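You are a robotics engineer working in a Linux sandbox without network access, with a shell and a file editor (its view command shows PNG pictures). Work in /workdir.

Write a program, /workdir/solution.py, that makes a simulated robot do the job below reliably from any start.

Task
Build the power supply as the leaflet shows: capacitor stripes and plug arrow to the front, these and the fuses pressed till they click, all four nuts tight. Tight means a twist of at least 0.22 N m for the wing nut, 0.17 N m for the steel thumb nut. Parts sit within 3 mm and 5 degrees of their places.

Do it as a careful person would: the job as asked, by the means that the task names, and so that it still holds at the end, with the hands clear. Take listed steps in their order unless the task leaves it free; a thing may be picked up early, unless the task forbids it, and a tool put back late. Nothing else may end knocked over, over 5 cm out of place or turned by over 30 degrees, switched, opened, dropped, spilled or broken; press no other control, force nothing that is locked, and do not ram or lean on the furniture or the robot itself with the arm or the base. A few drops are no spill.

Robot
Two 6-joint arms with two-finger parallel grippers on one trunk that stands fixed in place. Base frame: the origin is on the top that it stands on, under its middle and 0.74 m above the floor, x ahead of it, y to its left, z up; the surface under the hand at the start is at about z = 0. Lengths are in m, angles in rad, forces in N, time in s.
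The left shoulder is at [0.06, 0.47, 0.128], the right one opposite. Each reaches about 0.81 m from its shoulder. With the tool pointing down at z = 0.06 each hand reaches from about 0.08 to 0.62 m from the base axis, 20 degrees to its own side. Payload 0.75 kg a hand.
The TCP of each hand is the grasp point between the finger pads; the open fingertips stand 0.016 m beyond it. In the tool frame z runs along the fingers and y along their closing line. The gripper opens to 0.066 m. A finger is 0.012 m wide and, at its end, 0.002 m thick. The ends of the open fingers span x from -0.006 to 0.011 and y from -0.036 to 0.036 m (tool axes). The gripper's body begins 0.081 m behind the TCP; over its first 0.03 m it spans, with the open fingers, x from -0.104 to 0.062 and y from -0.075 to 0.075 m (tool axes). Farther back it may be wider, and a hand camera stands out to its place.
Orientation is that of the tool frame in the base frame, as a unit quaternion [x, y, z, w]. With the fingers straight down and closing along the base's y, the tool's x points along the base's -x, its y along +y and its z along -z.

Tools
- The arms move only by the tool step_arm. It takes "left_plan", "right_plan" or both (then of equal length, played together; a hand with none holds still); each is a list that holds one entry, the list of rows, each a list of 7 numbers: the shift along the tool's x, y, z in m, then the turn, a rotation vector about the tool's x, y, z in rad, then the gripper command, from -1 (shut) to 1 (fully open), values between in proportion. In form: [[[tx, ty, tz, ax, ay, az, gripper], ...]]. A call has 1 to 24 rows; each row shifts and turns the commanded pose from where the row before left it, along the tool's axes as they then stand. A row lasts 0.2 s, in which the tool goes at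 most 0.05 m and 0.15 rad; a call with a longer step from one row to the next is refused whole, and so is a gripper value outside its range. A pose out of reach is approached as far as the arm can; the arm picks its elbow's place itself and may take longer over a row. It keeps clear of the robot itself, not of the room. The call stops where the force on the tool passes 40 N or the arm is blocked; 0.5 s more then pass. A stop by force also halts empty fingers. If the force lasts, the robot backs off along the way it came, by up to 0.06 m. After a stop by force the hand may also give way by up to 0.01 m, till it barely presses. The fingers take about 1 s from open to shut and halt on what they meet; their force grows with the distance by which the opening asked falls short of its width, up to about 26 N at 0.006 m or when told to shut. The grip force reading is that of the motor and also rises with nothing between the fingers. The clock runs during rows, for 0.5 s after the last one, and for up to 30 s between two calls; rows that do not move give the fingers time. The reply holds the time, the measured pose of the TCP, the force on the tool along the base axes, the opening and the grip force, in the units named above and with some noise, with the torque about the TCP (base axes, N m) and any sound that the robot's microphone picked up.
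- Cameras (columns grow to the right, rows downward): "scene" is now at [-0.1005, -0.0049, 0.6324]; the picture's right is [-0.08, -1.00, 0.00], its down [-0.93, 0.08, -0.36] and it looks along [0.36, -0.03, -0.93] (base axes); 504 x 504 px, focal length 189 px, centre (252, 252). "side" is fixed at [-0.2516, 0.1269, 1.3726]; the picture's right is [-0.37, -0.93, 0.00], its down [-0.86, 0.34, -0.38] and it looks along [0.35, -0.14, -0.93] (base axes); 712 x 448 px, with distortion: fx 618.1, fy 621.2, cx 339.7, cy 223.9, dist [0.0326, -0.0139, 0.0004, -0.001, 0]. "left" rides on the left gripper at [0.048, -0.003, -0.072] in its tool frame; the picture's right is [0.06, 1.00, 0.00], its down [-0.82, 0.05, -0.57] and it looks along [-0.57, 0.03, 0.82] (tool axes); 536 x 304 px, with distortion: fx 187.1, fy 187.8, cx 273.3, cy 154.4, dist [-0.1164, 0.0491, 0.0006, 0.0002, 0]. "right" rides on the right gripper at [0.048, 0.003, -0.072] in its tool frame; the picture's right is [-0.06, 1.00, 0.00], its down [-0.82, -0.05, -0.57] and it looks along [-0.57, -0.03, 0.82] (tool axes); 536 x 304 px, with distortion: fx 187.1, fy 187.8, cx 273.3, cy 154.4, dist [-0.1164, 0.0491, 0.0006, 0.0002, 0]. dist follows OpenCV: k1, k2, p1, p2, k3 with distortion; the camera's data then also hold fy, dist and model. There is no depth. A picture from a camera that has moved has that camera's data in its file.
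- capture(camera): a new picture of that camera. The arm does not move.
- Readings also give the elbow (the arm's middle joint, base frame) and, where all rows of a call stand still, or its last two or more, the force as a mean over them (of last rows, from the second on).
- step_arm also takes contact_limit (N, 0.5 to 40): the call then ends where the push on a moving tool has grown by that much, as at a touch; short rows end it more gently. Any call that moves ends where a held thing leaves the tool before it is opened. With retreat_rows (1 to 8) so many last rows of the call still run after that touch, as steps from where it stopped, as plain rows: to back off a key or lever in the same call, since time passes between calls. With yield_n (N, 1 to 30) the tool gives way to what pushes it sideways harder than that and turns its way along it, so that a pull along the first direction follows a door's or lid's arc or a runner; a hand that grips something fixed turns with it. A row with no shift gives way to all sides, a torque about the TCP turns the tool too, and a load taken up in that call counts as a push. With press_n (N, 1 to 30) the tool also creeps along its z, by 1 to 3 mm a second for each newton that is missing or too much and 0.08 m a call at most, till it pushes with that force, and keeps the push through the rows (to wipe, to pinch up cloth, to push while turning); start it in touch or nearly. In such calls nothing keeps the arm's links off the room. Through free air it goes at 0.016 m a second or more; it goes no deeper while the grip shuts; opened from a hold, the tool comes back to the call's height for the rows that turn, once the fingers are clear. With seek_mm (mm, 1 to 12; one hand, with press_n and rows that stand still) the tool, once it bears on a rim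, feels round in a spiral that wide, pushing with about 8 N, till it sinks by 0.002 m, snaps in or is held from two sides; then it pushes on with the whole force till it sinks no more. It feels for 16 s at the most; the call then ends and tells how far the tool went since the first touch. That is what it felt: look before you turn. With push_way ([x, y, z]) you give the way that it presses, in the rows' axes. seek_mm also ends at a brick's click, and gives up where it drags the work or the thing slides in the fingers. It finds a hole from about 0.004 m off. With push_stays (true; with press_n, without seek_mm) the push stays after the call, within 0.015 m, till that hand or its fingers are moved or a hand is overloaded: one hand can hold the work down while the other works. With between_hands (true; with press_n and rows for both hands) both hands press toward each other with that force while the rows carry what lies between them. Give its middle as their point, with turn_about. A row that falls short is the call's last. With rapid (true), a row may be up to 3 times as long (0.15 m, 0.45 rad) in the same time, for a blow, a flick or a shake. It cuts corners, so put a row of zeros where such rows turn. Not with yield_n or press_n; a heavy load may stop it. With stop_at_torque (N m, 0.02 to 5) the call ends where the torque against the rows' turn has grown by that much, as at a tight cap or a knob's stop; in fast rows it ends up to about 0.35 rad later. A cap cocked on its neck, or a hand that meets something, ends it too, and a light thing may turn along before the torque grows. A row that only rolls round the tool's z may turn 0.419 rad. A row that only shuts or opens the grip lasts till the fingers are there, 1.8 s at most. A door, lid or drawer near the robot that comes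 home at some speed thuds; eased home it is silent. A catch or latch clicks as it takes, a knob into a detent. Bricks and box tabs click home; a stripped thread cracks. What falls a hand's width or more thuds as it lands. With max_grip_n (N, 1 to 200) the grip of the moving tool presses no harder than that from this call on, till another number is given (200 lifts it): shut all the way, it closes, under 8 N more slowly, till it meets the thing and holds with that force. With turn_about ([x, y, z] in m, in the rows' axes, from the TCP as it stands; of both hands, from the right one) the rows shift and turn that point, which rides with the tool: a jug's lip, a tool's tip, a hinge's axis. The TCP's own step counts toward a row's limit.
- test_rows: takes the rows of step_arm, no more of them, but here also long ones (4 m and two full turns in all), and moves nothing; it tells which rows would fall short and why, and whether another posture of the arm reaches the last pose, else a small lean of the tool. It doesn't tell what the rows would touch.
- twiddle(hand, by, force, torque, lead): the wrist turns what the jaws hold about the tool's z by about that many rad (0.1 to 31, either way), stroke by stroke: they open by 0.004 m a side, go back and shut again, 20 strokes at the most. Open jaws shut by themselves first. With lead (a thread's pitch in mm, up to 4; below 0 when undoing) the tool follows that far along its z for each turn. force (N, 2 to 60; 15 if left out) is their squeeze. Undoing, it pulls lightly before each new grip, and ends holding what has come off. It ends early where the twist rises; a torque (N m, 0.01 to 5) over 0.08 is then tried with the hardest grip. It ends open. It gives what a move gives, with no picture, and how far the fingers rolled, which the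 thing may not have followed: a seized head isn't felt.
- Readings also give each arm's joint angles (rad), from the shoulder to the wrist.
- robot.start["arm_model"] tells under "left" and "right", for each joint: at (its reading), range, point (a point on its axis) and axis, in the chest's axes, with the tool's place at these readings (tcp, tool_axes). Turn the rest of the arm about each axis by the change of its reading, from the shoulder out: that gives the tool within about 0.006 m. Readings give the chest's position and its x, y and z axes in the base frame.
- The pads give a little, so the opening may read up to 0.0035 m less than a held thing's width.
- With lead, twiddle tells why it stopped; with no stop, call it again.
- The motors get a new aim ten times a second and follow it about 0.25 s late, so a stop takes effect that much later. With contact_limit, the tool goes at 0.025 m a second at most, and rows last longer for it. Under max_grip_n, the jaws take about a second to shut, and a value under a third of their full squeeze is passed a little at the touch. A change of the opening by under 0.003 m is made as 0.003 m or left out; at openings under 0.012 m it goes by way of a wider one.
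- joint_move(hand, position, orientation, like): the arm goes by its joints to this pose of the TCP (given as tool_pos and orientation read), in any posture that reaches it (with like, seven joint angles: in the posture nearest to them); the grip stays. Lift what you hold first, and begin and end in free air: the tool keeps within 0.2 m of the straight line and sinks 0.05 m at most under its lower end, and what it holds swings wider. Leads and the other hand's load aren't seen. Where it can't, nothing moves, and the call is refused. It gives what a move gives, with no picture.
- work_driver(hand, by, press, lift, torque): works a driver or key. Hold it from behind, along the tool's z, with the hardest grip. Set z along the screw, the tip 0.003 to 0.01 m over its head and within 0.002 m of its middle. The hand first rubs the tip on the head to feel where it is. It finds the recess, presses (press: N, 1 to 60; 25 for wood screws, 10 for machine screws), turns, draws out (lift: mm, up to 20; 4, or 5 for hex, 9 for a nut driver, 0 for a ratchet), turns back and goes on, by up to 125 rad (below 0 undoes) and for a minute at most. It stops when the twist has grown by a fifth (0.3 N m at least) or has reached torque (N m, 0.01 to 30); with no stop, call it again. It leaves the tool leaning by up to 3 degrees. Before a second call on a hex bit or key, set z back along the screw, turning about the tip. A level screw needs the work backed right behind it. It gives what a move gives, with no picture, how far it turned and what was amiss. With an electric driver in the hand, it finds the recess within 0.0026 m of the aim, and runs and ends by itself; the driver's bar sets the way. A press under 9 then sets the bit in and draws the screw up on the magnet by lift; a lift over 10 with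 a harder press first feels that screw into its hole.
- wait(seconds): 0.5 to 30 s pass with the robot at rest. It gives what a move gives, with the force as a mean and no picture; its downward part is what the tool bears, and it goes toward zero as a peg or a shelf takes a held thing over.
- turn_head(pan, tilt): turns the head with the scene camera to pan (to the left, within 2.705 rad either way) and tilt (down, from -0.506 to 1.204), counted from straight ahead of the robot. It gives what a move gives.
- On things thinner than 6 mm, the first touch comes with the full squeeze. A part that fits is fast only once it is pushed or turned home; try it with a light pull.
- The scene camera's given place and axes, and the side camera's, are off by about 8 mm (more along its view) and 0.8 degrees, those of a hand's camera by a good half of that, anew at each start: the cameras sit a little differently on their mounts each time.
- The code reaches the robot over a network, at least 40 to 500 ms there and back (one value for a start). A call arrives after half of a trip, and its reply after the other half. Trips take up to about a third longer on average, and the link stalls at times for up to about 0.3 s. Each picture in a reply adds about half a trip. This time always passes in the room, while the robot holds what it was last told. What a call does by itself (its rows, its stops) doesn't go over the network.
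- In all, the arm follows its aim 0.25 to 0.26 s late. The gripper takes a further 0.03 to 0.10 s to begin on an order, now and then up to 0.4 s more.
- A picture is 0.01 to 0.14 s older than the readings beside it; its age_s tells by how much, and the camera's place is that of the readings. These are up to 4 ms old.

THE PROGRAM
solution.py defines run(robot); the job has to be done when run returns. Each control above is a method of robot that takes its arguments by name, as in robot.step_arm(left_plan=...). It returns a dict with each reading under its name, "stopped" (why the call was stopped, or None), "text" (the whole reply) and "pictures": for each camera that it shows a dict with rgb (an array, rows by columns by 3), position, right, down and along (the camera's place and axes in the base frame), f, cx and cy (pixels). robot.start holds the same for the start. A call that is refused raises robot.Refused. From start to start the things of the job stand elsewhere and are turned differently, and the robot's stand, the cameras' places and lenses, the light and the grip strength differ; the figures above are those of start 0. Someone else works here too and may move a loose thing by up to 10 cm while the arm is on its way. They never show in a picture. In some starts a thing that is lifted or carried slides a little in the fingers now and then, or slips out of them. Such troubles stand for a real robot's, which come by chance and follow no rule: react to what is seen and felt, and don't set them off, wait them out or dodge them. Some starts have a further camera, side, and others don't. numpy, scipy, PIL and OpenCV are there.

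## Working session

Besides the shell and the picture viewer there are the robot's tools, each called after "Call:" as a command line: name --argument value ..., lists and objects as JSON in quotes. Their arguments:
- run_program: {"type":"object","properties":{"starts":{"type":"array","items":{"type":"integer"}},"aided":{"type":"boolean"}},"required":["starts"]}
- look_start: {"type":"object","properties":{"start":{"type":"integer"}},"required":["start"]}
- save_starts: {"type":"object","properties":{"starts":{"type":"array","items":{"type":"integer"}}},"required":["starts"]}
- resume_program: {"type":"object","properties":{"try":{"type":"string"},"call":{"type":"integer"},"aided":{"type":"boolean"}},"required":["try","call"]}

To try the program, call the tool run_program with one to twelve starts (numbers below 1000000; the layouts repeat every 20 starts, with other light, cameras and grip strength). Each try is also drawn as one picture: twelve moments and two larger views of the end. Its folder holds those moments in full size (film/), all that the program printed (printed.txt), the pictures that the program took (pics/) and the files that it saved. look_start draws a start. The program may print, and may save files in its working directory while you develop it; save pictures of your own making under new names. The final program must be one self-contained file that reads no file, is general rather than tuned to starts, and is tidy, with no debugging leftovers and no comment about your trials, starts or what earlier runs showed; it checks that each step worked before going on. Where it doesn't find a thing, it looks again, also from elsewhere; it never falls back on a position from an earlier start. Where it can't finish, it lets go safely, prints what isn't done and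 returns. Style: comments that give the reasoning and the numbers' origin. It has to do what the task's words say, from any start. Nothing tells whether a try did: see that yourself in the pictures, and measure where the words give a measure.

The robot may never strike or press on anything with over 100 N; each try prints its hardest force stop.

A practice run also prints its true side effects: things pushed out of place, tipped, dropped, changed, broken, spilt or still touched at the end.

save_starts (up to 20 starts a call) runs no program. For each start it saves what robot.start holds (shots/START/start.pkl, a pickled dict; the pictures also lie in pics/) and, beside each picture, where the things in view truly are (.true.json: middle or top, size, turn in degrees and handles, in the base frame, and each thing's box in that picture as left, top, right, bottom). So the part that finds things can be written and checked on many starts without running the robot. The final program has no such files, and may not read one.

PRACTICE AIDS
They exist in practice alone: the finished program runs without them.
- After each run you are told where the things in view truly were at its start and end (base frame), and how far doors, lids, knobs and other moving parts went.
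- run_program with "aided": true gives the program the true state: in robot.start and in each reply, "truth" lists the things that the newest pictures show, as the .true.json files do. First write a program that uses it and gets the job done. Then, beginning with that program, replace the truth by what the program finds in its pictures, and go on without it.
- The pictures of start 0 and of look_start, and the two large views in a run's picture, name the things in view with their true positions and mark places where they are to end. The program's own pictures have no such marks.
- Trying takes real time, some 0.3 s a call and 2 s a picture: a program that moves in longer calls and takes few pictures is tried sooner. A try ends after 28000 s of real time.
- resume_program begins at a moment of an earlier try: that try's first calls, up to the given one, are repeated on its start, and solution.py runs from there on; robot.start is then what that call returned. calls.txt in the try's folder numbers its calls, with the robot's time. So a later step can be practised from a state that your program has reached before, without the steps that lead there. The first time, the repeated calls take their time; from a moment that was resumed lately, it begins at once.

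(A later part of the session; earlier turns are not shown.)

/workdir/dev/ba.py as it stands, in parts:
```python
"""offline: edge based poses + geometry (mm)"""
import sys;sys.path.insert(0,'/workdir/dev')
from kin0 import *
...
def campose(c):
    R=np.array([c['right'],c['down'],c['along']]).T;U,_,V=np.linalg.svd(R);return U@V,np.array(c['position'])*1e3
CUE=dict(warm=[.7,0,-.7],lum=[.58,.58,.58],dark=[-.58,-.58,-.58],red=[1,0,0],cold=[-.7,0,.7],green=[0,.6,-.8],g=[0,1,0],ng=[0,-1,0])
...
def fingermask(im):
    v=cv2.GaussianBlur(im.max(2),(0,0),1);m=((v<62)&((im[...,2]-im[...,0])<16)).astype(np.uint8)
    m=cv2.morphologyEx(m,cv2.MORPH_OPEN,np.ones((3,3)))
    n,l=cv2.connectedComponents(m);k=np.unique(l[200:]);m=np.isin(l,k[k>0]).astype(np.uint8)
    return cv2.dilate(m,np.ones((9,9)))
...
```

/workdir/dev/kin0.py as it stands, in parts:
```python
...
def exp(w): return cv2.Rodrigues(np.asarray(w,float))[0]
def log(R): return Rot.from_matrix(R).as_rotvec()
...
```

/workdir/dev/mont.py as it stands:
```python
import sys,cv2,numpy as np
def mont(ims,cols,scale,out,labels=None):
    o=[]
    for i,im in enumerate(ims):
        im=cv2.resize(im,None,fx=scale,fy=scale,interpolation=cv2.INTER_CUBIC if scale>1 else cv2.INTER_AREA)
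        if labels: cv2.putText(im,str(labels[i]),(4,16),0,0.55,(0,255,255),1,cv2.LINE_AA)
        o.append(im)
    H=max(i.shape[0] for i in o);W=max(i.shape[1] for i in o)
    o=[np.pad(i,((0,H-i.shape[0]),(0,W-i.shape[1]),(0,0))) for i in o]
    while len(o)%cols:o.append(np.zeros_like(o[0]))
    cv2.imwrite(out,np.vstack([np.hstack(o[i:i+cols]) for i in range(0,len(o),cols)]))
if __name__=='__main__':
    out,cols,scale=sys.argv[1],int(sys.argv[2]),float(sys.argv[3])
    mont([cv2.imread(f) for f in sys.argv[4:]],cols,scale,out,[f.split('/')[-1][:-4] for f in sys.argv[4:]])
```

View /tmp/f.png

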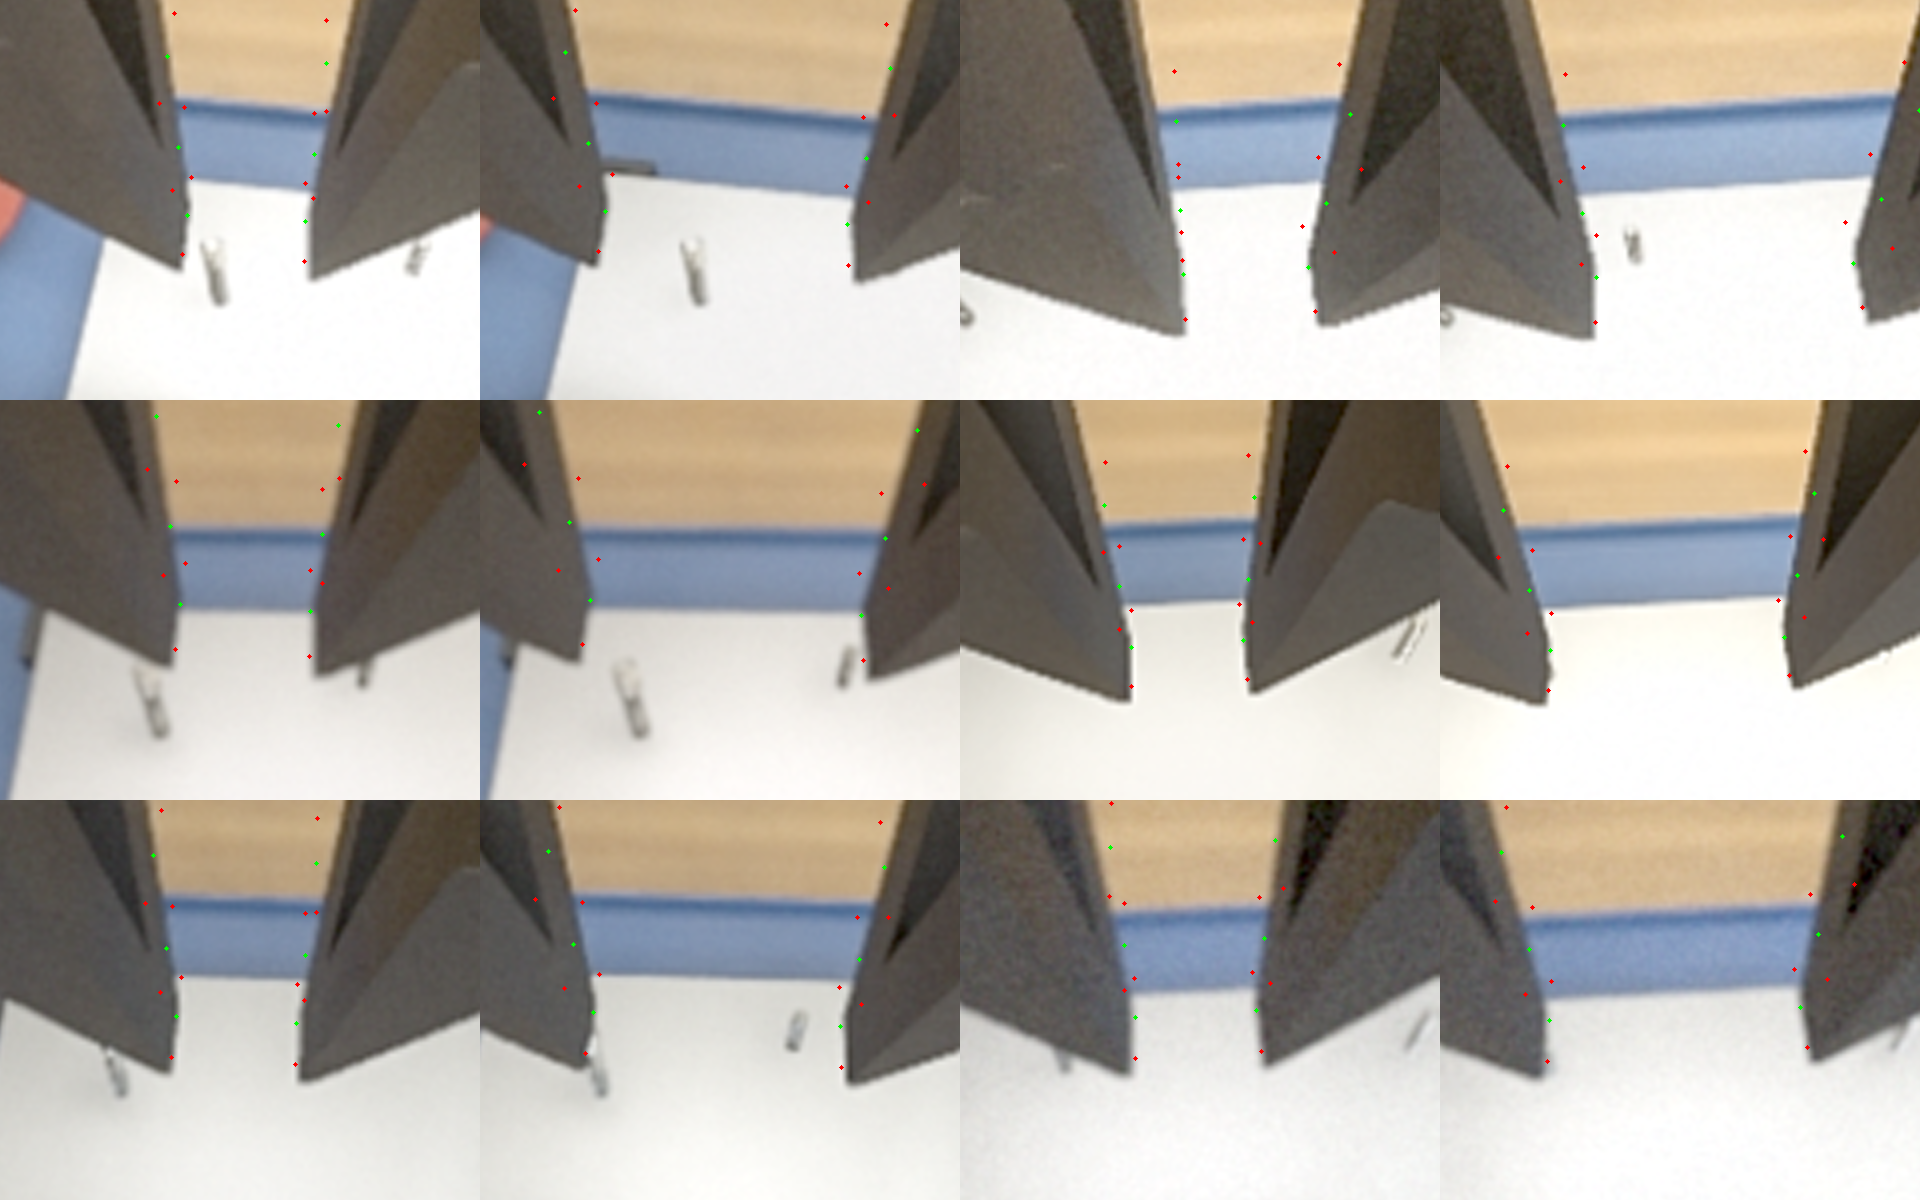

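```bash
mkdir -p /workdir/src && cd /workdir && cat > src/a_base.py <<'E'
import cv2
import numpy as np
from scipy.spatial.transform import Rotation

# ---------------------------------------------------------------------------------------------
# Poses. Lengths are in mm throughout; only the calls to the robot are in m.
# ---------------------------------------------------------------------------------------------
X, Y, Z = np.eye(3)
DOWN = np.diag([-1.0, 1.0, -1.0])  # fingers straight down, closing along the base's y


class Failed(Exception):
    """A step that could not be brought to its end."""


def turn(vector):
    return cv2.Rodrigues(np.asarray(vector, float))[0]


def turn_of(matrix):
    return Rotation.from_matrix(matrix).as_rotvec()


def pose(place=(0, 0, 0), axes=np.eye(3)):
    result = np.eye(4)
    result[:3, :3], result[:3, 3] = axes, place
    return result


def inverse(frame):
    return pose(-frame[:3, 3] @ frame[:3, :3], frame[:3, :3].T)


def carry(frame, points):
    """Points given in a frame, in the frame's parent."""
    return np.asarray(points, float) @ frame[:3, :3].T + frame[:3, 3]


def nudged(frame, step):
    """The frame shifted and turned by six numbers along its own axes."""
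    return frame @ pose(step[:3], turn(step[3:]))


def heading(frame):
    return np.arctan2(frame[1, 0], frame[0, 0])


def wrapped(angle, period=2 * np.pi):
    return (angle + period / 2) % period - period / 2


def length(vectors):
    return np.linalg.norm(vectors, axis=-1)


def unit(vectors):
    return vectors / (length(vectors)[..., None] + 1e-12)


def dot(a, b):
    return (a * b).sum(-1)

E
cat > src/b_shape.py <<'E'

# ---------------------------------------------------------------------------------------------
# What the parts look like.
# ---------------------------------------------------------------------------------------------
# A cue weighs log red, green and blue, so that it does not depend on the exposure. It falls
# from the inner side of an edge to the outer one.
LIGHT = np.array([0.34, 0.33, 0.33])
WARM = np.array([1.0, 0.0, -1.0])  # anything against the blue tray
RED = np.array([1.0, -1.0, 0.0])
GREEN = np.array([-0.3, 1.0, -0.7])
YELLOW = np.array([-0.2, 1.0, -0.8])
ANY, FAR, NEAR = 0, -1, 1  # an edge counts always, or only on the side away from / toward the camera


class Shape:
    """A kind of thing in its own frame (z up): edges to measure it by, solids that hide and block."""

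    def __init__(self):
        self.edges = np.zeros((0, 15))  # point, tangent, outward, cue, rod radius, side, curve number
        self.solids = np.zeros((0, 7))  # middle, half sizes, 1 for an upright cylinder / 0 for a box
        self.curves = 0

    def _curve(self, points, tangent, outward, cue, radius, side):
        rows = np.zeros((len(points), 15))
        rows[:, :3], rows[:, 3:6], rows[:, 6:9] = points, tangent, outward
        rows[:, 9:] = *cue, radius, side, self.curves
        self.edges = np.vstack([self.edges, rows])
        self.curves += 1

    def line(self, a, b, outward, cue, side=ANY, radius=0.0):
        span = np.subtract(b, a, dtype=float)
        points = np.linspace(a, b, int(3 + length(span) / 4))
        self._curve(points, unit(span), outward, cue, radius, side)

    def rod(self, a, b, radius, cue):
        """The two outlines of a cylinder, which move round it with the view."""
        self.line(a, b, 0, cue, radius=radius)
        self.line(b, a, 0, cue, radius=radius)

    def ring(self, middle, radius, cue, side=ANY):
        angle = np.linspace(0, 2 * np.pi, int(14 + 1.5 * radius), endpoint=False)
        outward = np.c_[np.cos(angle), np.sin(angle), 0 * angle]
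        self._curve(middle + radius * outward, np.cross(Z, outward), outward, cue, 0, side)

    def frame(self, middle, half_x, half_y, cue, side=ANY, corner=1.5):
        """A level rectangle, without so many mm at each corner."""
        for out, along, reach, half in ((X, Y, half_x, half_y), (Y, X, half_y, half_x)):
            for sign in (1, -1):
                centre, run = middle + sign * reach * out, (half - corner) * along
                self.line(centre - run, centre + run, sign * out, cue, side)

    def box(self, x, y, half_x, half_y, low, high, is_round=0):
        row = x, y, (low + high) / 2, half_x, half_y, (high - low) / 2, is_round
        self.solids = np.vstack([self.solids, row])

    def drum(self, x, y, radius, low, high):
        self.box(x, y, radius, radius, low, high, 1)

    def seen_from(self, eye):
        """The edge points, their outward directions and which of them count from this eye."""
        point, tangent, outward = self.edges[:, :3], self.edges[:, 3:6], self.edges[:, 6:9]
        radius, side = self.edges[:, 12:13], self.edges[:, 13]
        across = np.cross(tangent, eye - point)
        outward = np.where(radius > 0, unit(across), outward)
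        grazing = np.sqrt(np.maximum(1 - (radius / (length(across)[:, None] + 1e-9)) ** 2, 0.1))
        point = point + outward * radius / grazing
        return point, outward, side * dot(eye - point, outward) >= 0

E
cat > src/d_view.py <<'E'

# ---------------------------------------------------------------------------------------------
# Pictures.
# ---------------------------------------------------------------------------------------------
class View:
    """One picture with its lens; a hand's picture also keeps the arm's state."""

    def __init__(self, picture, arm=None):
        self.rgb = picture["rgb"].astype(np.float32)
        self.focal = np.array([picture["f"], picture.get("fy", picture["f"])])
        self.centre = np.array([picture["cx"], picture["cy"]]) - 0.5  # pixel middles are whole numbers
        self.bend = picture.get("dist", np.zeros(5))
        axes = np.array([picture["right"], picture["down"], picture["along"]]).T
        self.told = pose(1000 * np.asarray(picture["position"]), turn(turn_of(axes)))
        self.arm, self.fingers = arm, None
        if arm:
            self.joints = arm.solve(self.told @ inverse(arm.told_mount), arm.joints, true=False)
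            self.opening = arm.opening

    def pixels(self, points):
        """Where points of the camera's frame lie in the picture (OpenCV's lens model)."""
        k1, k2, p1, p2, k3 = self.bend
        depth = np.maximum(points[..., 2], 1.0)
        x, y = points[..., 0] / depth, points[..., 1] / depth
        r = x * x + y * y
        gain = 1 + r * (k1 + r * (k2 + r * k3))
        bent = [x * gain + 2 * p1 * x * y + p2 * (r + 2 * x * x), y * gain + p1 * (r + 2 * y * y) + 2 * p2 * x * y]
        return np.stack(bent, -1) * self.focal + self.centre

    def colours(self, pixels):
        grid = np.clip(pixels, -9, 9999).astype(np.float32)
        return np.maximum(cv2.remap(self.rgb, grid, None, cv2.INTER_CUBIC, borderMode=cv2.BORDER_REPLICATE), 0)

    @staticmethod
    def _cell(points):
        """A cell of a 900 x 600 raster without lens bend, in which the fingers' edges are straight."""
        return np.round(points[..., :2] / np.maximum(points[..., 2:], 1.0) * 200 + (450, 300)).astype(np.int32)

    def shows(self, points, pixels):
        """Which points of the camera's frame are inside the picture and clear of the fingers."""
        size = np.array(self.rgb.shape[1::-1])
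        clear = (points[..., 2] > 15) & (pixels > 3).all(-1) & (pixels < size - 4).all(-1)
        if self.arm:
            if self.fingers is None:
                self.fingers = np.zeros((600, 900), np.uint8)
                for sign in (1, -1):
                    outline = (FINGER_OUTLINE + Y * self.opening / 2) * (1, sign, 1)
                    corners = [self._cell(carry(inverse(self.arm.mount()), outline))]
                    cv2.fillPoly(self.fingers, corners, 1)
                    cv2.polylines(self.fingers, corners, True, 1, 5)  # the blur reaches 2 px farther
            cell = np.clip(self._cell(points), 0, (899, 599))
            clear &= self.fingers[cell[..., 1], cell[..., 0]] == 0
        return clear

    def edge_offsets(self, pixels, normals, cues, reach):
        """Per point, how far along its normal the edge with its cue lies, and whether there is one."""
        steps = np.arange(-reach - 2.5, reach + 2.51, 0.5)
        strip = self.colours(pixels[:, None] + normals[:, None] * steps[:, None])
        cue = dot(np.log(strip + 12), cues[:, None])  # 12 grey levels keep the grain of black in bounds
        fall = cue[:, 3:-7] - cue[:, 7:-3]
        sharp = length(strip[:, 4:-6] - strip[:, 6:-4])
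        merit = np.maximum(fall, 0) * np.sqrt(sharp) * np.exp(-0.5 * (steps[5:-5] / reach) ** 2)
        best, each = merit.argmax(1), np.arange(len(pixels))
        # To a fraction of a pixel: the centroid of the slope of the colour that changes there.
        near = strip[each[:, None], best[:, None] + np.arange(1, 10)]
        slope = dot(near[:, :-2] - near[:, 2:], unit(near[:, 2] - near[:, 6])[:, None])
        weight = np.maximum(slope - 0.4 * slope.max(1, keepdims=True), 0) + 1e-9
        offset = steps[best + 5] + weight @ np.arange(-1.5, 1.6, 0.5) / weight.sum(1)
        return offset, (fall[each, best] > 0.09) & (slope.max(1) > 7)

E
cat > dev/geofit.py <<'E'
"""fit shape dimensions on the calibrated pictures"""
import sys,pickle;sys.path.insert(0,'/workdir/dev')
import ba
from ba import Cal
from mont import mont
for f in('a_base','b_shape','d_view'):exec(open(f'/workdir/src/{f}.py').read())
A=pickle.load(open('/workdir/dev/A3.pkl','rb'))
RS=[dict(r,key=k) for k in A for r in A[k]]
def view(r):
    v=View(r['e']['pic'])
    if 'mask' not in r:r['mask']=ba.fingermask(v.rgb)
    return v
def through(solids,pts,eye):
    hid=np.zeros(len(pts),bool);d=unit(eye-pts)
    for s in solids:
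        for t in np.arange(.8,60,.8):
            p=abs(pts+d*t-s[:3]);h=s[3:6]-.3
            hid|=(p[:,2]<h[2])&((np.hypot(p[:,0],p[:,1])<h[0]) if s[6] else (p[:,0]<h[0])&(p[:,1]<h[1]))
    return hid
def geofit(items,g,make,free,reaches=(4,3,2,2),usemask=True,show=None,prior=3):
    """items: (r, rel) with rel(g) = pose of the shape in the camera"""
    g=dict(g);g0=dict(g)
    for reach in reaches:
        S=make(g);Ss=[make({**g,k:g[k]+.001}) for k in free];Js=[];es=[];cs=[];tot=np.zeros(S.curves);tiles=[]
        Ss=[s if len(s.edges)==len(S.edges) else S for s in Ss]
        for r,rel in items:
            v=view(r);T=rel(g);eye=inverse(T)[:3,3];P,N,ok=S.seen_from(eye);Pc=carry(T,P);u=v.pixels(Pc);ok&=v.shows(Pc,u)
            if usemask:ok[ok]&=r['mask'][u[ok,1].astype(int),u[ok,0].astype(int)]==0
            ok[ok]&=~through(S.solids,P[ok],eye)
            if ok.sum()<5:continue
            t=unit(v.pixels(carry(T,P+.01*S.edges[:,3:6]))-u);n=np.c_[t[:,1],-t[:,0]];n*=np.sign(dot(v.pixels(carry(T,P+.01*N))-u,n))[:,None]
            off,good=v.edge_offsets(u[ok],n[ok],S.edges[ok,9:12],reach);np.add.at(tot,S.edges[ok,14].astype(int),1)
            J=np.stack([dot(v.pixels(carry(rel({**g,k:g[k]+.001}),s.seen_from(eye)[0]))-u,n)[ok][good]*1e3 for k,s in zip(free,Ss)],1)
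            Js.append(J);es.append(off[good]);cs.append(S.edges[ok,14][good])
            if show and reach==reaches[-1]:
                c=(u[ok].max(0)+u[ok].min(0))/2;h=max(np.ptp(u[ok],axis=0).max()/2+6,12);sc=190/h
                M=np.array([[-sc,0,190+sc*c[0]],[0,-sc,190+sc*c[1]]]);o=cv2.warpAffine((255*(v.rgb[...,::-1]/255)**.75).astype(np.uint8),M,(380,380),flags=cv2.INTER_CUBIC)
                for p,gd,e in zip(u[ok],good,off):cv2.circle(o,tuple(int(a+.5) for a in M@[*p,1]),1,(0,255,0) if gd and abs(e)<.7 else (255,0,255),-1)
                tiles.append((np.median(Pc[ok,2]),o))
        J=np.vstack(Js);e=np.concatenate(es);c=np.concatenate(cs);d=np.zeros(len(free));x=np.array([g[k]-g0[k] for k in free])
        for sg in(reach/2,reach/3,reach/4,reach/4):
            w=1/(1+((e-J@d)/sg)**2)**2/.5**2;H=J.T@(J*w[:,None])+np.eye(len(d))/prior**2;d=np.linalg.solve(H,J.T@(w*e)-x/prior**2)
        for k,a in zip(free,d):g[k]+=float(a)
    res=e-J@d
    print({k:round(g[k],2) for k in free});print('sd',np.sqrt(np.diag(np.linalg.inv(H))).round(2))
    print('curves',[(i,int(tot[i]),round(float((abs(res[c==i])<.6).sum()/max(tot[i],1)),2),round(float(np.median(res[c==i])),2)) for i in range(S.curves) if (c==i).any()])
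    if show:
        tiles.sort(key=lambda t:t[0]);tiles=tiles[:45];mont([t[1] for t in tiles[::max(1,len(tiles)//15)][:15]],5,1,show)
    return g
def near(T,maxd,runs=(5,6)):
    out=[]
    for r in RS:
        cam=inverse(pose(r['c'],r['R']));T0=T(None) if False else None
        if r['key'][0] in runs and r['e']['tag']!='finger':out.append((r,cam))
    return lambda g:[(r,lambda g,cam=cam:cam@T(g)) for r,cam in out if length(r['c']-T(g)[:3,3])<maxd]
E
cat > /tmp/g1.py <<'E'
exec(open('/workdir/dev/geofit.py').read())
P={'b0':(229,57,54,3),'b1':(303,57,54,3),'s0':(213,0,38,2.1),'s1':(319,0,34.5,2.1),'s2':(213,-106,34.5,2.1),'s3':(319,-106,38,2.1)}
for k,(x,y,h,r) in P.items():
    def make(g):
        s=Shape();s.rod((0,0,2),(0,0,h-14-3),g['r'],-LIGHT);s.ring(np.array([0,0,g['z0']]),g['r'],-LIGHT,NEAR);s.ring(np.array([0,0,g['h']-14]),g['rt'],-LIGHT,FAR);return s
    g=dict(x=x,y=y,h=h,r=r,rt=r-.5,z0=0)
    it=near(lambda g:pose((g['x'],g['y'],14)),175)(g);print(k,len(it))
    geofit(it,g,make,list(g),show=f'/tmp/{k}.png')
E
export OMP_NUM_THREADS=1 OPENBLAS_NUM_THREADS=1; time python3 /tmp/g1.py
```

```text
b0 119
{'x': 229.11, 'y': 57.04, 'h': 53.57, 'r': 2.76, 'rt': 2.95, 'z0': 0.0}
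sd [0.01 0.01 0.08 0.01 0.03 0.04]
curves [(0, 968, 0.54, 0.02), (1, 979, 0.52, -0.14), (2, 771, 0.83, -0.02), (3, 596, 0.42, -0.03)]
b1 79
{'x': 303.09, 'y': 57.02, 'h': 53.8, 'r': 2.75, 'rt': 2.89, 'z0': 0.29}
sd [0.02 0.01 0.05 0.01 0.02 0.05]
curves [(0, 801, 0.58, -0.0), (1, 801, 0.6, 0.02), (2, 630, 0.87, -0.05), (3, 697, 0.46, -0.02)]
s0 168
{'x': 213.06, 'y': -1.02, 'h': 36.39, 'r': 2.38, 'rt': 2.55, 'z0': 0.25}
sd [0.02 0.02 0.13 0.01 0.04 0.05]
curves [(0, 383, 0.69, -0.08), (1, 341, 0.73, 0.02), (2, 522, 0.79, -0.03), (3, 353, 0.55, -0.07)]
s1 135
{'x': 319.06, 'y': -0.95, 'h': 33.67, 'r': 2.18, 'rt': 2.31, 'z0': 0.14}
sd [0.03 0.02 0.1  0.02 0.05 0.05]
curves [(0, 268, 0.59, -0.11), (1, 301, 0.86, 0.05), (2, 443, 0.87, -0.06), (3, 290, 0.68, -0.08)]
s2 198
{'x': 213.03, 'y': -106.94, 'h': 34.04, 'r': 2.24, 'rt': 2.27, 'z0': 0.24}
sd [0.01 0.01 0.05 0.01 0.02 0.03]
curves [(0, 750, 0.83, -0.01), (1, 548, 0.89, 0.0), (2, 986, 0.85, -0.04), (3, 797, 0.69, 0.01)]
s3 75
{'x': 318.95, 'y': -106.34, 'h': 38.37, 'r': 1.78, 'rt': 1.61, 'z0': 0.14}
sd [0.04 0.01 0.09 0.01 0.04 0.08]
curves [(0, 346, 0.3, -0.24), (1, 357, 0.77, 0.07), (2, 387, 0.54, -0.07), (3, 411, 0.3, 0.29)]
real	0m29.203s
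user	0m18.349s
sys	0m1.374s
```

```bash
cd /workdir && sed -i "s/^P=.*/P={'s0':(213,-1,38,2.4),'s3':(319,-107,38,2.4),'b1':(303,57,54,3)}/" /tmp/g1.py && export OMP_NUM_THREADS=1 OPENBLAS_NUM_THREADS=1; python3 /tmp/g1.py; python3 dev/mont.py /tmp/m.png 1 0.8 /tmp/s3.png /tmp/b1.png
```

```text
s0 169
{'x': 213.06, 'y': -1.02, 'h': 36.45, 'r': 2.38, 'rt': 2.55, 'z0': 0.25}
sd [0.02 0.02 0.13 0.01 0.04 0.05]
curves [(0, 391, 0.69, -0.09), (1, 349, 0.72, 0.02), (2, 530, 0.79, -0.03), (3, 361, 0.55, -0.06)]
s3 75
{'x': 319.22, 'y': -107.06, 'h': 37.03, 'r': 2.52, 'rt': 2.41, 'z0': 0.24}
sd [0.03 0.01 0.07 0.01 0.02 0.07]
curves [(0, 339, 0.71, 0.01), (1, 357, 0.79, -0.05), (2, 411, 0.6, -0.03), (3, 431, 0.59, 0.03)]
b1 79
{'x': 303.09, 'y': 57.02, 'h': 53.8, 'r': 2.75, 'rt': 2.89, 'z0': 0.29}
sd [0.02 0.01 0.05 0.01 0.02 0.05]
curves [(0, 801, 0.58, -0.0), (1, 801, 0.6, 0.02), (2, 630, 0.87, -0.05), (3, 697, 0.46, -0.02)]
```

View /tmp/m.png

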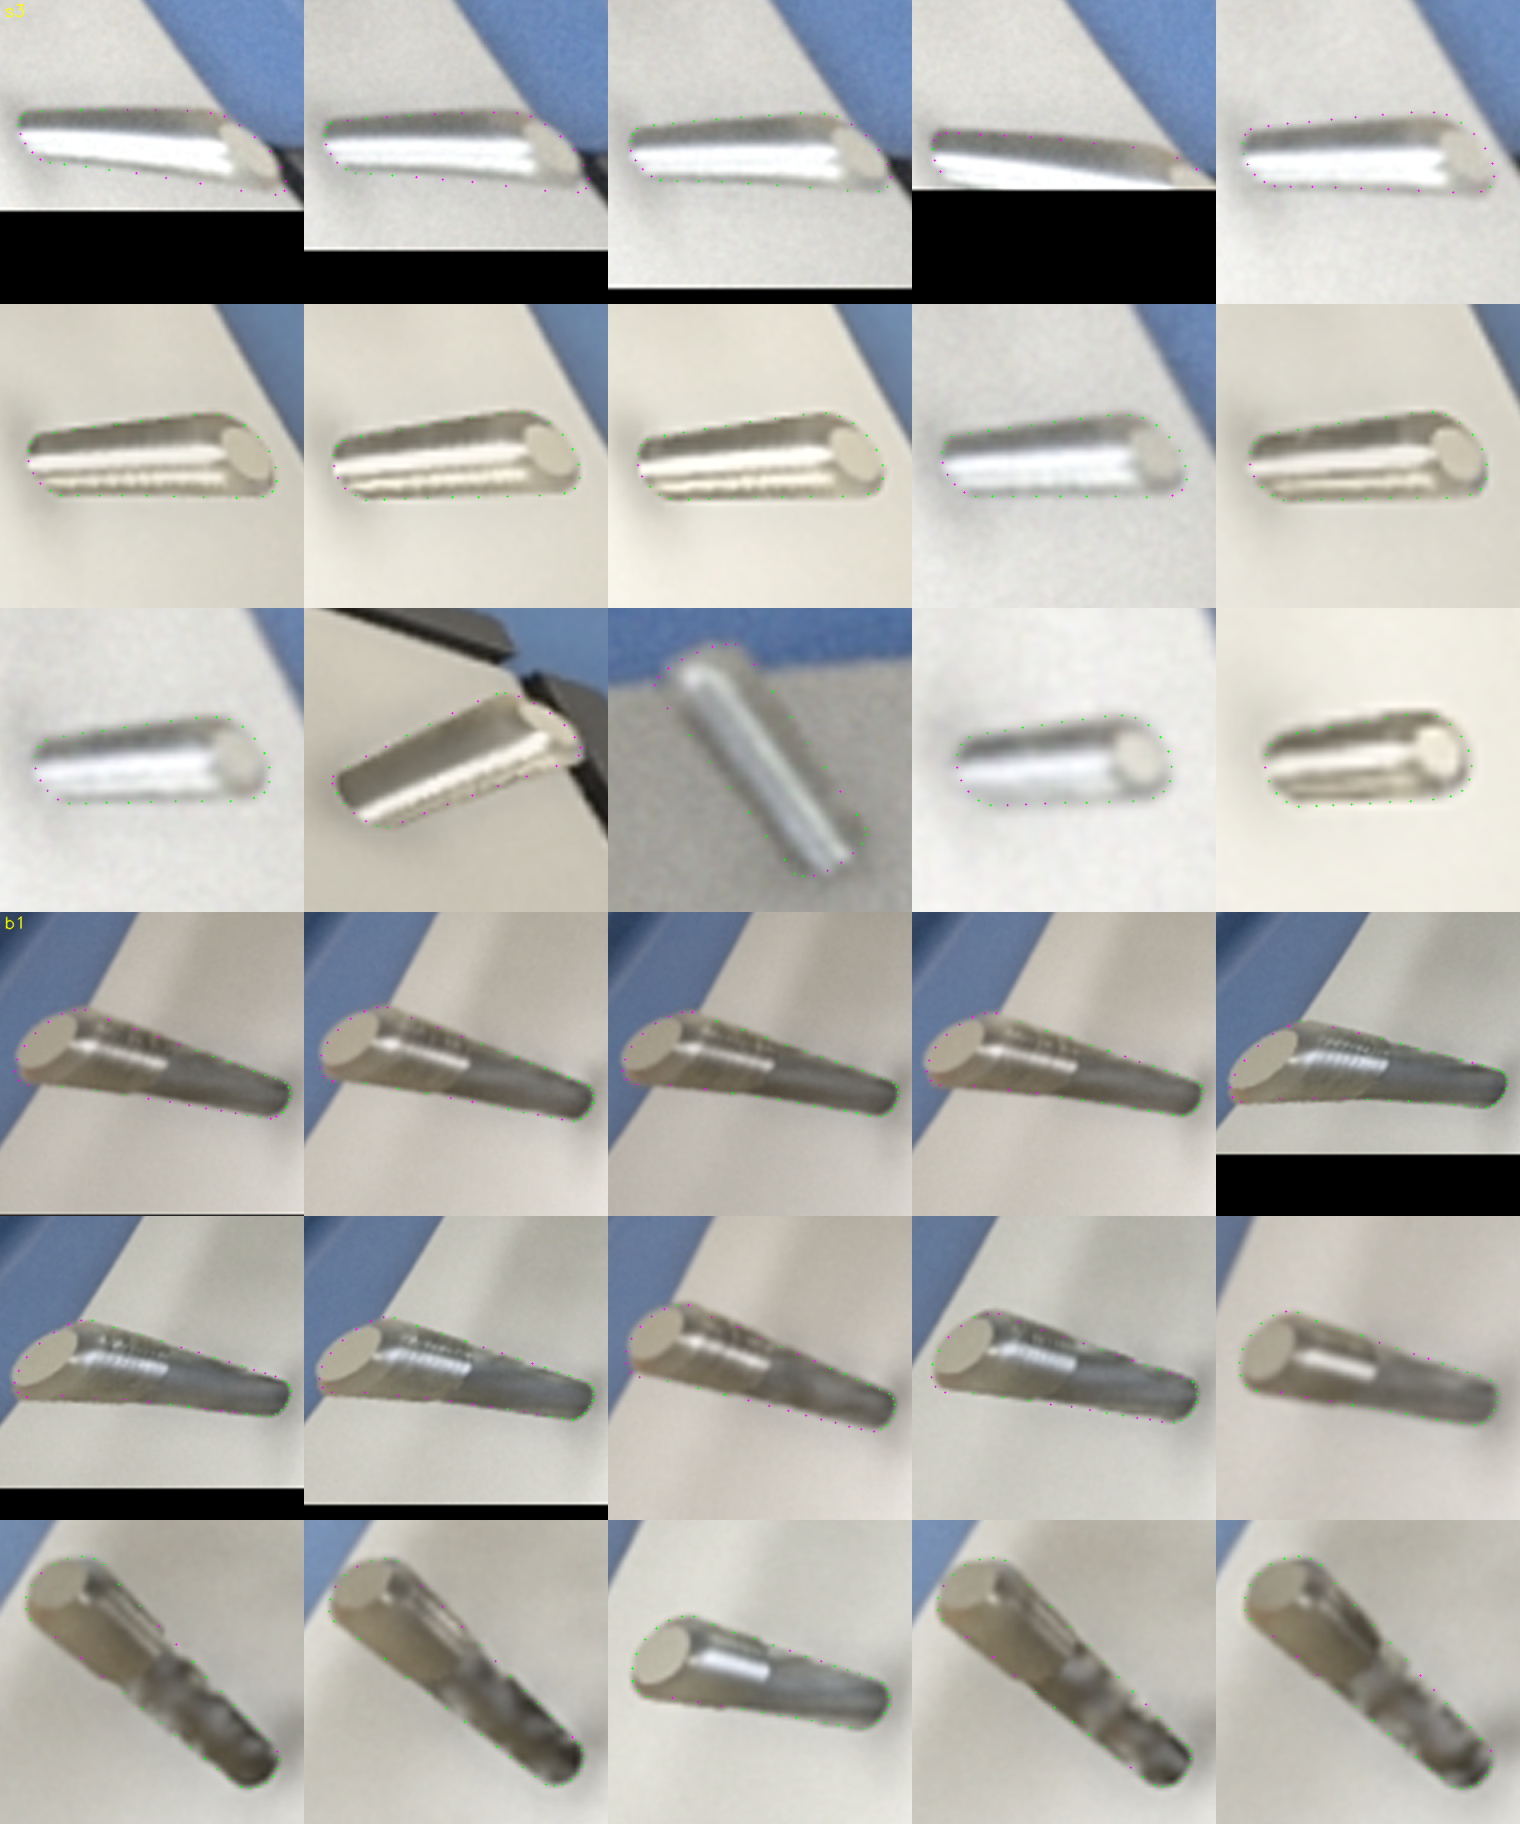

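```bash
cd /workdir && cat > /tmp/g2.py <<'E'
exec(open('/workdir/dev/geofit.py').read())
V=lambda *a:np.array(a,float)
def go(name,g,make,T,maxd,fixed=(),runs=(5,6),**k):
    if name not in sys.argv[1:]:return
    it=near(T,maxd,runs)(g);print(name,len(it));return geofit(it,g,make,[a for a in g if a not in fixed],show=f'/tmp/{name}.png',**k)
def wing(g):
    s=Shape();s.ring(V(0,0,g['zh']),g['rh'],-LIGHT);s.ring(V(0,0,g['zh']),g['r'],WARM,FAR);s.rod((0,0,1),(0,0,g['zh']-1),g['r2'],WARM);s.ring(V(0,0,0),g['r2'],WARM,NEAR)
    for sg in(1,-1):
        for sy in(1,-1):s.line((sg*9,sy*g['t'],g['z1']),(sg*15,sy*g['t'],g['z2']),sy*Y,WARM,FAR)
    s.drum(0,0,6.5,0,g['zh']);s.box(11,0,6,1.5,2,15);s.box(-11,0,6,1.5,2,15);return s
go('wing',dict(zh=8,rh=3,r=6.5,r2=6.5,t=1.6,z1=16,z2=17),wing,lambda g:pose((268,195,5),turn(Z*np.radians(-103))),170,runs=(6,))
def fuse(g):
    s=Shape();s.rod((-8,0,0),(8,0,0),g['r'],WARM)
    for sg in(1,-1):
        s.rod((sg*10.5,0,0),(sg*15,0,0),g['rc'],-RED);s.line((sg*g['l'],-1.5,2.7),(sg*g['l'],1.5,2.7),sg*X,WARM,FAR)
    return s
go('fuse',dict(x=183,y=-285,z=15,a=0,r=3,rc=3.2,l=16),fuse,lambda g:pose((g['x'],g['y'],g['z']),turn(Z*np.radians(90+g['a']))),170)
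go('fuse2',dict(x=183,y=-358,z=15,a=0,r=3,rc=3.2,l=16),fuse,lambda g:pose((g['x'],g['y'],g['z']),turn(Z*np.radians(90+g['a']))),170)
def plug(g):
    s=Shape();s.frame(V(0,0,g['h']),g['hx'],g['hy'],WARM,FAR);s.frame(V(0,0,g['z0']),g['hx'],g['hy'],WARM,NEAR)
    a,b,c=V(g['ax'],0,g['h']),V(g['bx'],g['by'],g['h']),V(g['bx'],-g['by'],g['h'])
    for p,q in((a,c),(c,b),(b,a)):s.line(.85*p+.15*q,.15*p+.85*q,unit(np.cross(q-p,Z)),-RED)
    s.box(0,0,g['hx'],g['hy'],0,g['h']);return s
go('plug',dict(x=215,y=-323,a=-12,h=20,hx=6,hy=12,z0=0,ax=-5,bx=4,by=5.5),plug,lambda g:pose((g['x'],g['y'],5),turn(Z*np.radians(g['a']))),180,reaches=(6,4,3,2,2),prior=8)
def cap(g):
    s=Shape();s.ring(V(0,0,g['h']),g['rt'],WARM);s.rod((0,0,3),(0,0,37),g['r'],-LIGHT);s.ring(V(0,0,g['h2']),g['r'],-LIGHT,FAR);s.ring(V(0,0,g['z0']),g['r'],-LIGHT,NEAR)
    for sg in(1,-1):s.line((-g['sx'],sg*g['sy'],4),(-g['sx'],sg*g['sy'],34),sg*Y,WARM)
    s.drum(0,0,g['r'],0,g['h']);return s
go('cap',dict(a=35,h=40,h2=39.5,rt=9.7,r=12.5,z0=0,sx=12.2,sy=4),cap,lambda g:pose((337,-173,5),turn(Z*np.radians(g['a']))),190,prior=8)
go('cap2',dict(a=-20,h=40,h2=39.5,rt=9.7,r=12.5,z0=0,sx=12.2,sy=4),cap,lambda g:pose((337,-228,5),turn(Z*np.radians(g['a']))),190,prior=15)
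def thumb(g):
    s=Shape();s.ring(V(0,0,g['h']),g['rh'],-LIGHT);s.ring(V(0,0,g['h']),g['r'],WARM,FAR);s.ring(V(0,0,g['h']),g['r2'],WARM,NEAR);return s
go('thumb',dict(h=14,rh=2.4,r=11.8,r2=11.8),thumb,lambda g:pose((185,-227,5)),170)
def spacer(g):
    s=Shape();s.ring(V(0,0,g['h']),g['rh'],-LIGHT,FAR);s.ring(V(0,0,g['h']),g['rh2'],-LIGHT,NEAR);s.ring(V(0,0,g['h']),g['r'],LIGHT,FAR);s.ring(V(0,0,g['h']),g['r2'],LIGHT,NEAR);s.ring(V(0,0,0),g['r3'],WARM,NEAR);s.rod((0,0,2),(0,0,12),g['r3'],WARM);return s
go('spacer',dict(h=14,rh=2.7,rh2=2.7,r=6.5,r2=6.5,r3=6.5),spacer,lambda g:pose((235,-223,5)),170,fixed=('h',))
def trafo(g):
    s=Shape();s.ring(V(0,0,g['h']),g['rh'],-LIGHT);s.ring(V(0,0,g['h']),g['r'],-WARM);s.ring(V(0,0,g['z1']),g['r1'],WARM,FAR);s.ring(V(0,0,g['z2']),g['r2'],RED,NEAR);return s
go('trafo',dict(h=27.5,rh=3.7,r=13.2,z1=22,r1=28,z2=18,r2=29),trafo,lambda g:pose((203,153,5)),170)
def washer(g):
    s=Shape();s.ring(V(0,0,g['h']),g['r'],WARM,FAR);s.ring(V(0,0,g['z0']),g['r2'],WARM,NEAR);s.ring(V(0,0,g['h']),g['rh'],-LIGHT,NEAR);return s
go('pad',dict(h=3,z0=0,r=26,r2=26,rh=3.6),washer,lambda g:pose((327,235,14)),190)
go('disc',dict(h=3,z0=0,r=23,r2=23,rh=3.6),washer,lambda g:pose((210,323,14)),200)
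E
export OMP_NUM_THREADS=1 OPENBLAS_NUM_THREADS=1; python3 /tmp/g2.py wing fuse fuse2 plug cap cap2 thumb spacer trafo pad disc; python3 dev/mont.py /tmp/m.png 1 0.8 /tmp/wing.png /tmp/fuse.png;python3 dev/mont.py /tmp/m2.png 1 0.8 /tmp/plug.png /tmp/cap.png
```

```text
wing 66
{'zh': 8.82, 'rh': 3.03, 'r': 6.85, 'r2': 6.88, 't': 1.44, 'z1': 17.21, 'z2': 16.48}
sd [0.05 0.03 0.04 0.05 0.08 0.25 0.18]
curves [(0, 199, 0.99, -0.01), (1, 125, 0.95, -0.01), (2, 24, 0.67, 0.02), (3, 45, 0.8, 0.03), (4, 106, 0.16, -1.33), (5, 48, 0.81, -0.0), (7, 48, 0.65, -0.02)]
fuse 117
{'x': 182.74, 'y': -286.98, 'z': 15.97, 'a': -0.19, 'r': 2.69, 'rc': 2.73, 'l': 15.85}
sd [0.02 0.04 0.04 0.09 0.02 0.02 0.04]
curves [(0, 319, 0.54, -0.14), (1, 185, 0.57, 0.17), (2, 168, 0.6, -0.01), (3, 100, 0.39, -0.37), (4, 42, 0.88, 0.0), (5, 108, 0.29, -0.65), (6, 188, 0.47, 0.04), (7, 82, 0.94, 0.03)]
fuse2 23
{'x': 182.4, 'y': -358.88, 'z': 16.44, 'a': -0.0, 'r': 2.7, 'rc': 2.93, 'l': 16.88}
sd [0.03 2.12 0.09 0.16 0.03 0.04 2.12]
curves [(0, 107, 0.54, -0.05), (1, 115, 0.43, 0.01), (2, 64, 0.52, 0.09), (3, 66, 0.3, -0.67), (5, 60, 0.52, -0.3), (6, 59, 0.53, 0.13), (7, 45, 0.98, 0.05)]
plug 34
{'x': 214.96, 'y': -323.02, 'a': -15.14, 'h': 21.99, 'hx': 5.67, 'hy': 11.73, 'z0': 0.41, 'ax': -4.49, 'bx': 3.85, 'by': 4.99}
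sd [0.03 0.03 0.18 0.05 0.03 0.04 0.08 0.15 0.05 0.08]
curves [(0, 150, 0.96, -0.01), (1, 38, 0.95, -0.17), (2, 46, 1.0, 0.1), (3, 73, 0.97, -0.09), (4, 43, 0.98, 0.16), (5, 125, 0.98, 0.04), (6, 75, 1.0, -0.0), (7, 15, 1.0, -0.27), (8, 85, 0.87, 0.13), (9, 93, 0.72, 0.12), (10, 92, 0.97, -0.01)]
cap 101
{'a': 36.42, 'h': 40.09, 'h2': 39.5, 'rt': 9.65, 'r': 12.38, 'z0': 1.0, 'sx': 10.68, 'sy': 5.54}
sd [0.37 0.04 0.04 0.02 0.02 0.07 0.13 0.03]
curves [(0, 765, 0.63, 0.0), (1, 318, 0.79, 0.08), (2, 317, 0.86, -0.1), (3, 458, 0.81, -0.03), (4, 469, 0.59, 0.01), (5, 307, 0.89, 0.0), (6, 295, 0.87, -0.01)]
cap2 82
{'a': -25.11, 'h': 39.99, 'h2': 39.59, 'rt': 9.62, 'r': 12.2, 'z0': 0.34, 'sx': 11.32, 'sy': 5.42}
sd [0.16 0.04 0.05 0.03 0.02 0.1  0.12 0.03]
curves [(0, 483, 0.61, 0.02), (1, 199, 0.83, 0.04), (2, 206, 0.75, 0.04), (3, 298, 0.77, -0.02), (4, 290, 0.74, -0.06), (5, 167, 0.92, -0.0), (6, 197, 0.86, 0.0)]
thumb 144
{'h': 14.03, 'rh': 2.52, 'r': 11.53, 'r2': 11.73}
sd [0.03 0.01 0.02 0.02]
curves [(0, 708, 0.99, -0.0), (1, 802, 0.98, -0.01), (2, 718, 0.91, 0.01)]
spacer 184
{'rh': 2.69, 'rh2': 2.92, 'r': 6.5, 'r2': 6.59, 'r3': 6.47}
sd [0.01 0.01 0.01 0.01 0.01]
curves [(0, 1059, 0.84, -0.03), (1, 998, 0.97, 0.01), (2, 1468, 1.0, -0.0), (3, 1171, 0.92, 0.02), (4, 1172, 0.8, -0.11), (5, 582, 0.93, -0.03), (6, 570, 0.91, 0.09)]
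trafo 197
{'h': 27.06, 'rh': 3.66, 'r': 12.93, 'z1': 25.67, 'r1': 27.58, 'z2': 20.08, 'r2': 29.11}
sd [0.02 0.01 0.01 0.03 0.02 0.06 0.02]
curves [(0, 739, 0.95, -0.0), (1, 1934, 0.78, 0.03), (2, 2146, 0.86, 0.02), (3, 1419, 0.8, 0.02)]
pad 109
{'h': 2.84, 'z0': 2.19, 'r': 25.91, 'r2': 25.99, 'rh': 3.35}
sd [0.03 0.06 0.02 0.02 0.02]
curves [(0, 2921, 0.99, 0.02), (1, 2072, 0.89, 0.02), (2, 962, 0.91, -0.01)]
disc 144
{'h': 2.95, 'z0': 1.77, 'r': 23.04, 'r2': 22.92, 'rh': 3.47}
sd [0.02 0.04 0.01 0.02 0.01]
curves [(0, 2539, 0.98, 0.04), (1, 2074, 0.89, -0.0), (2, 980, 0.98, -0.02)]
```

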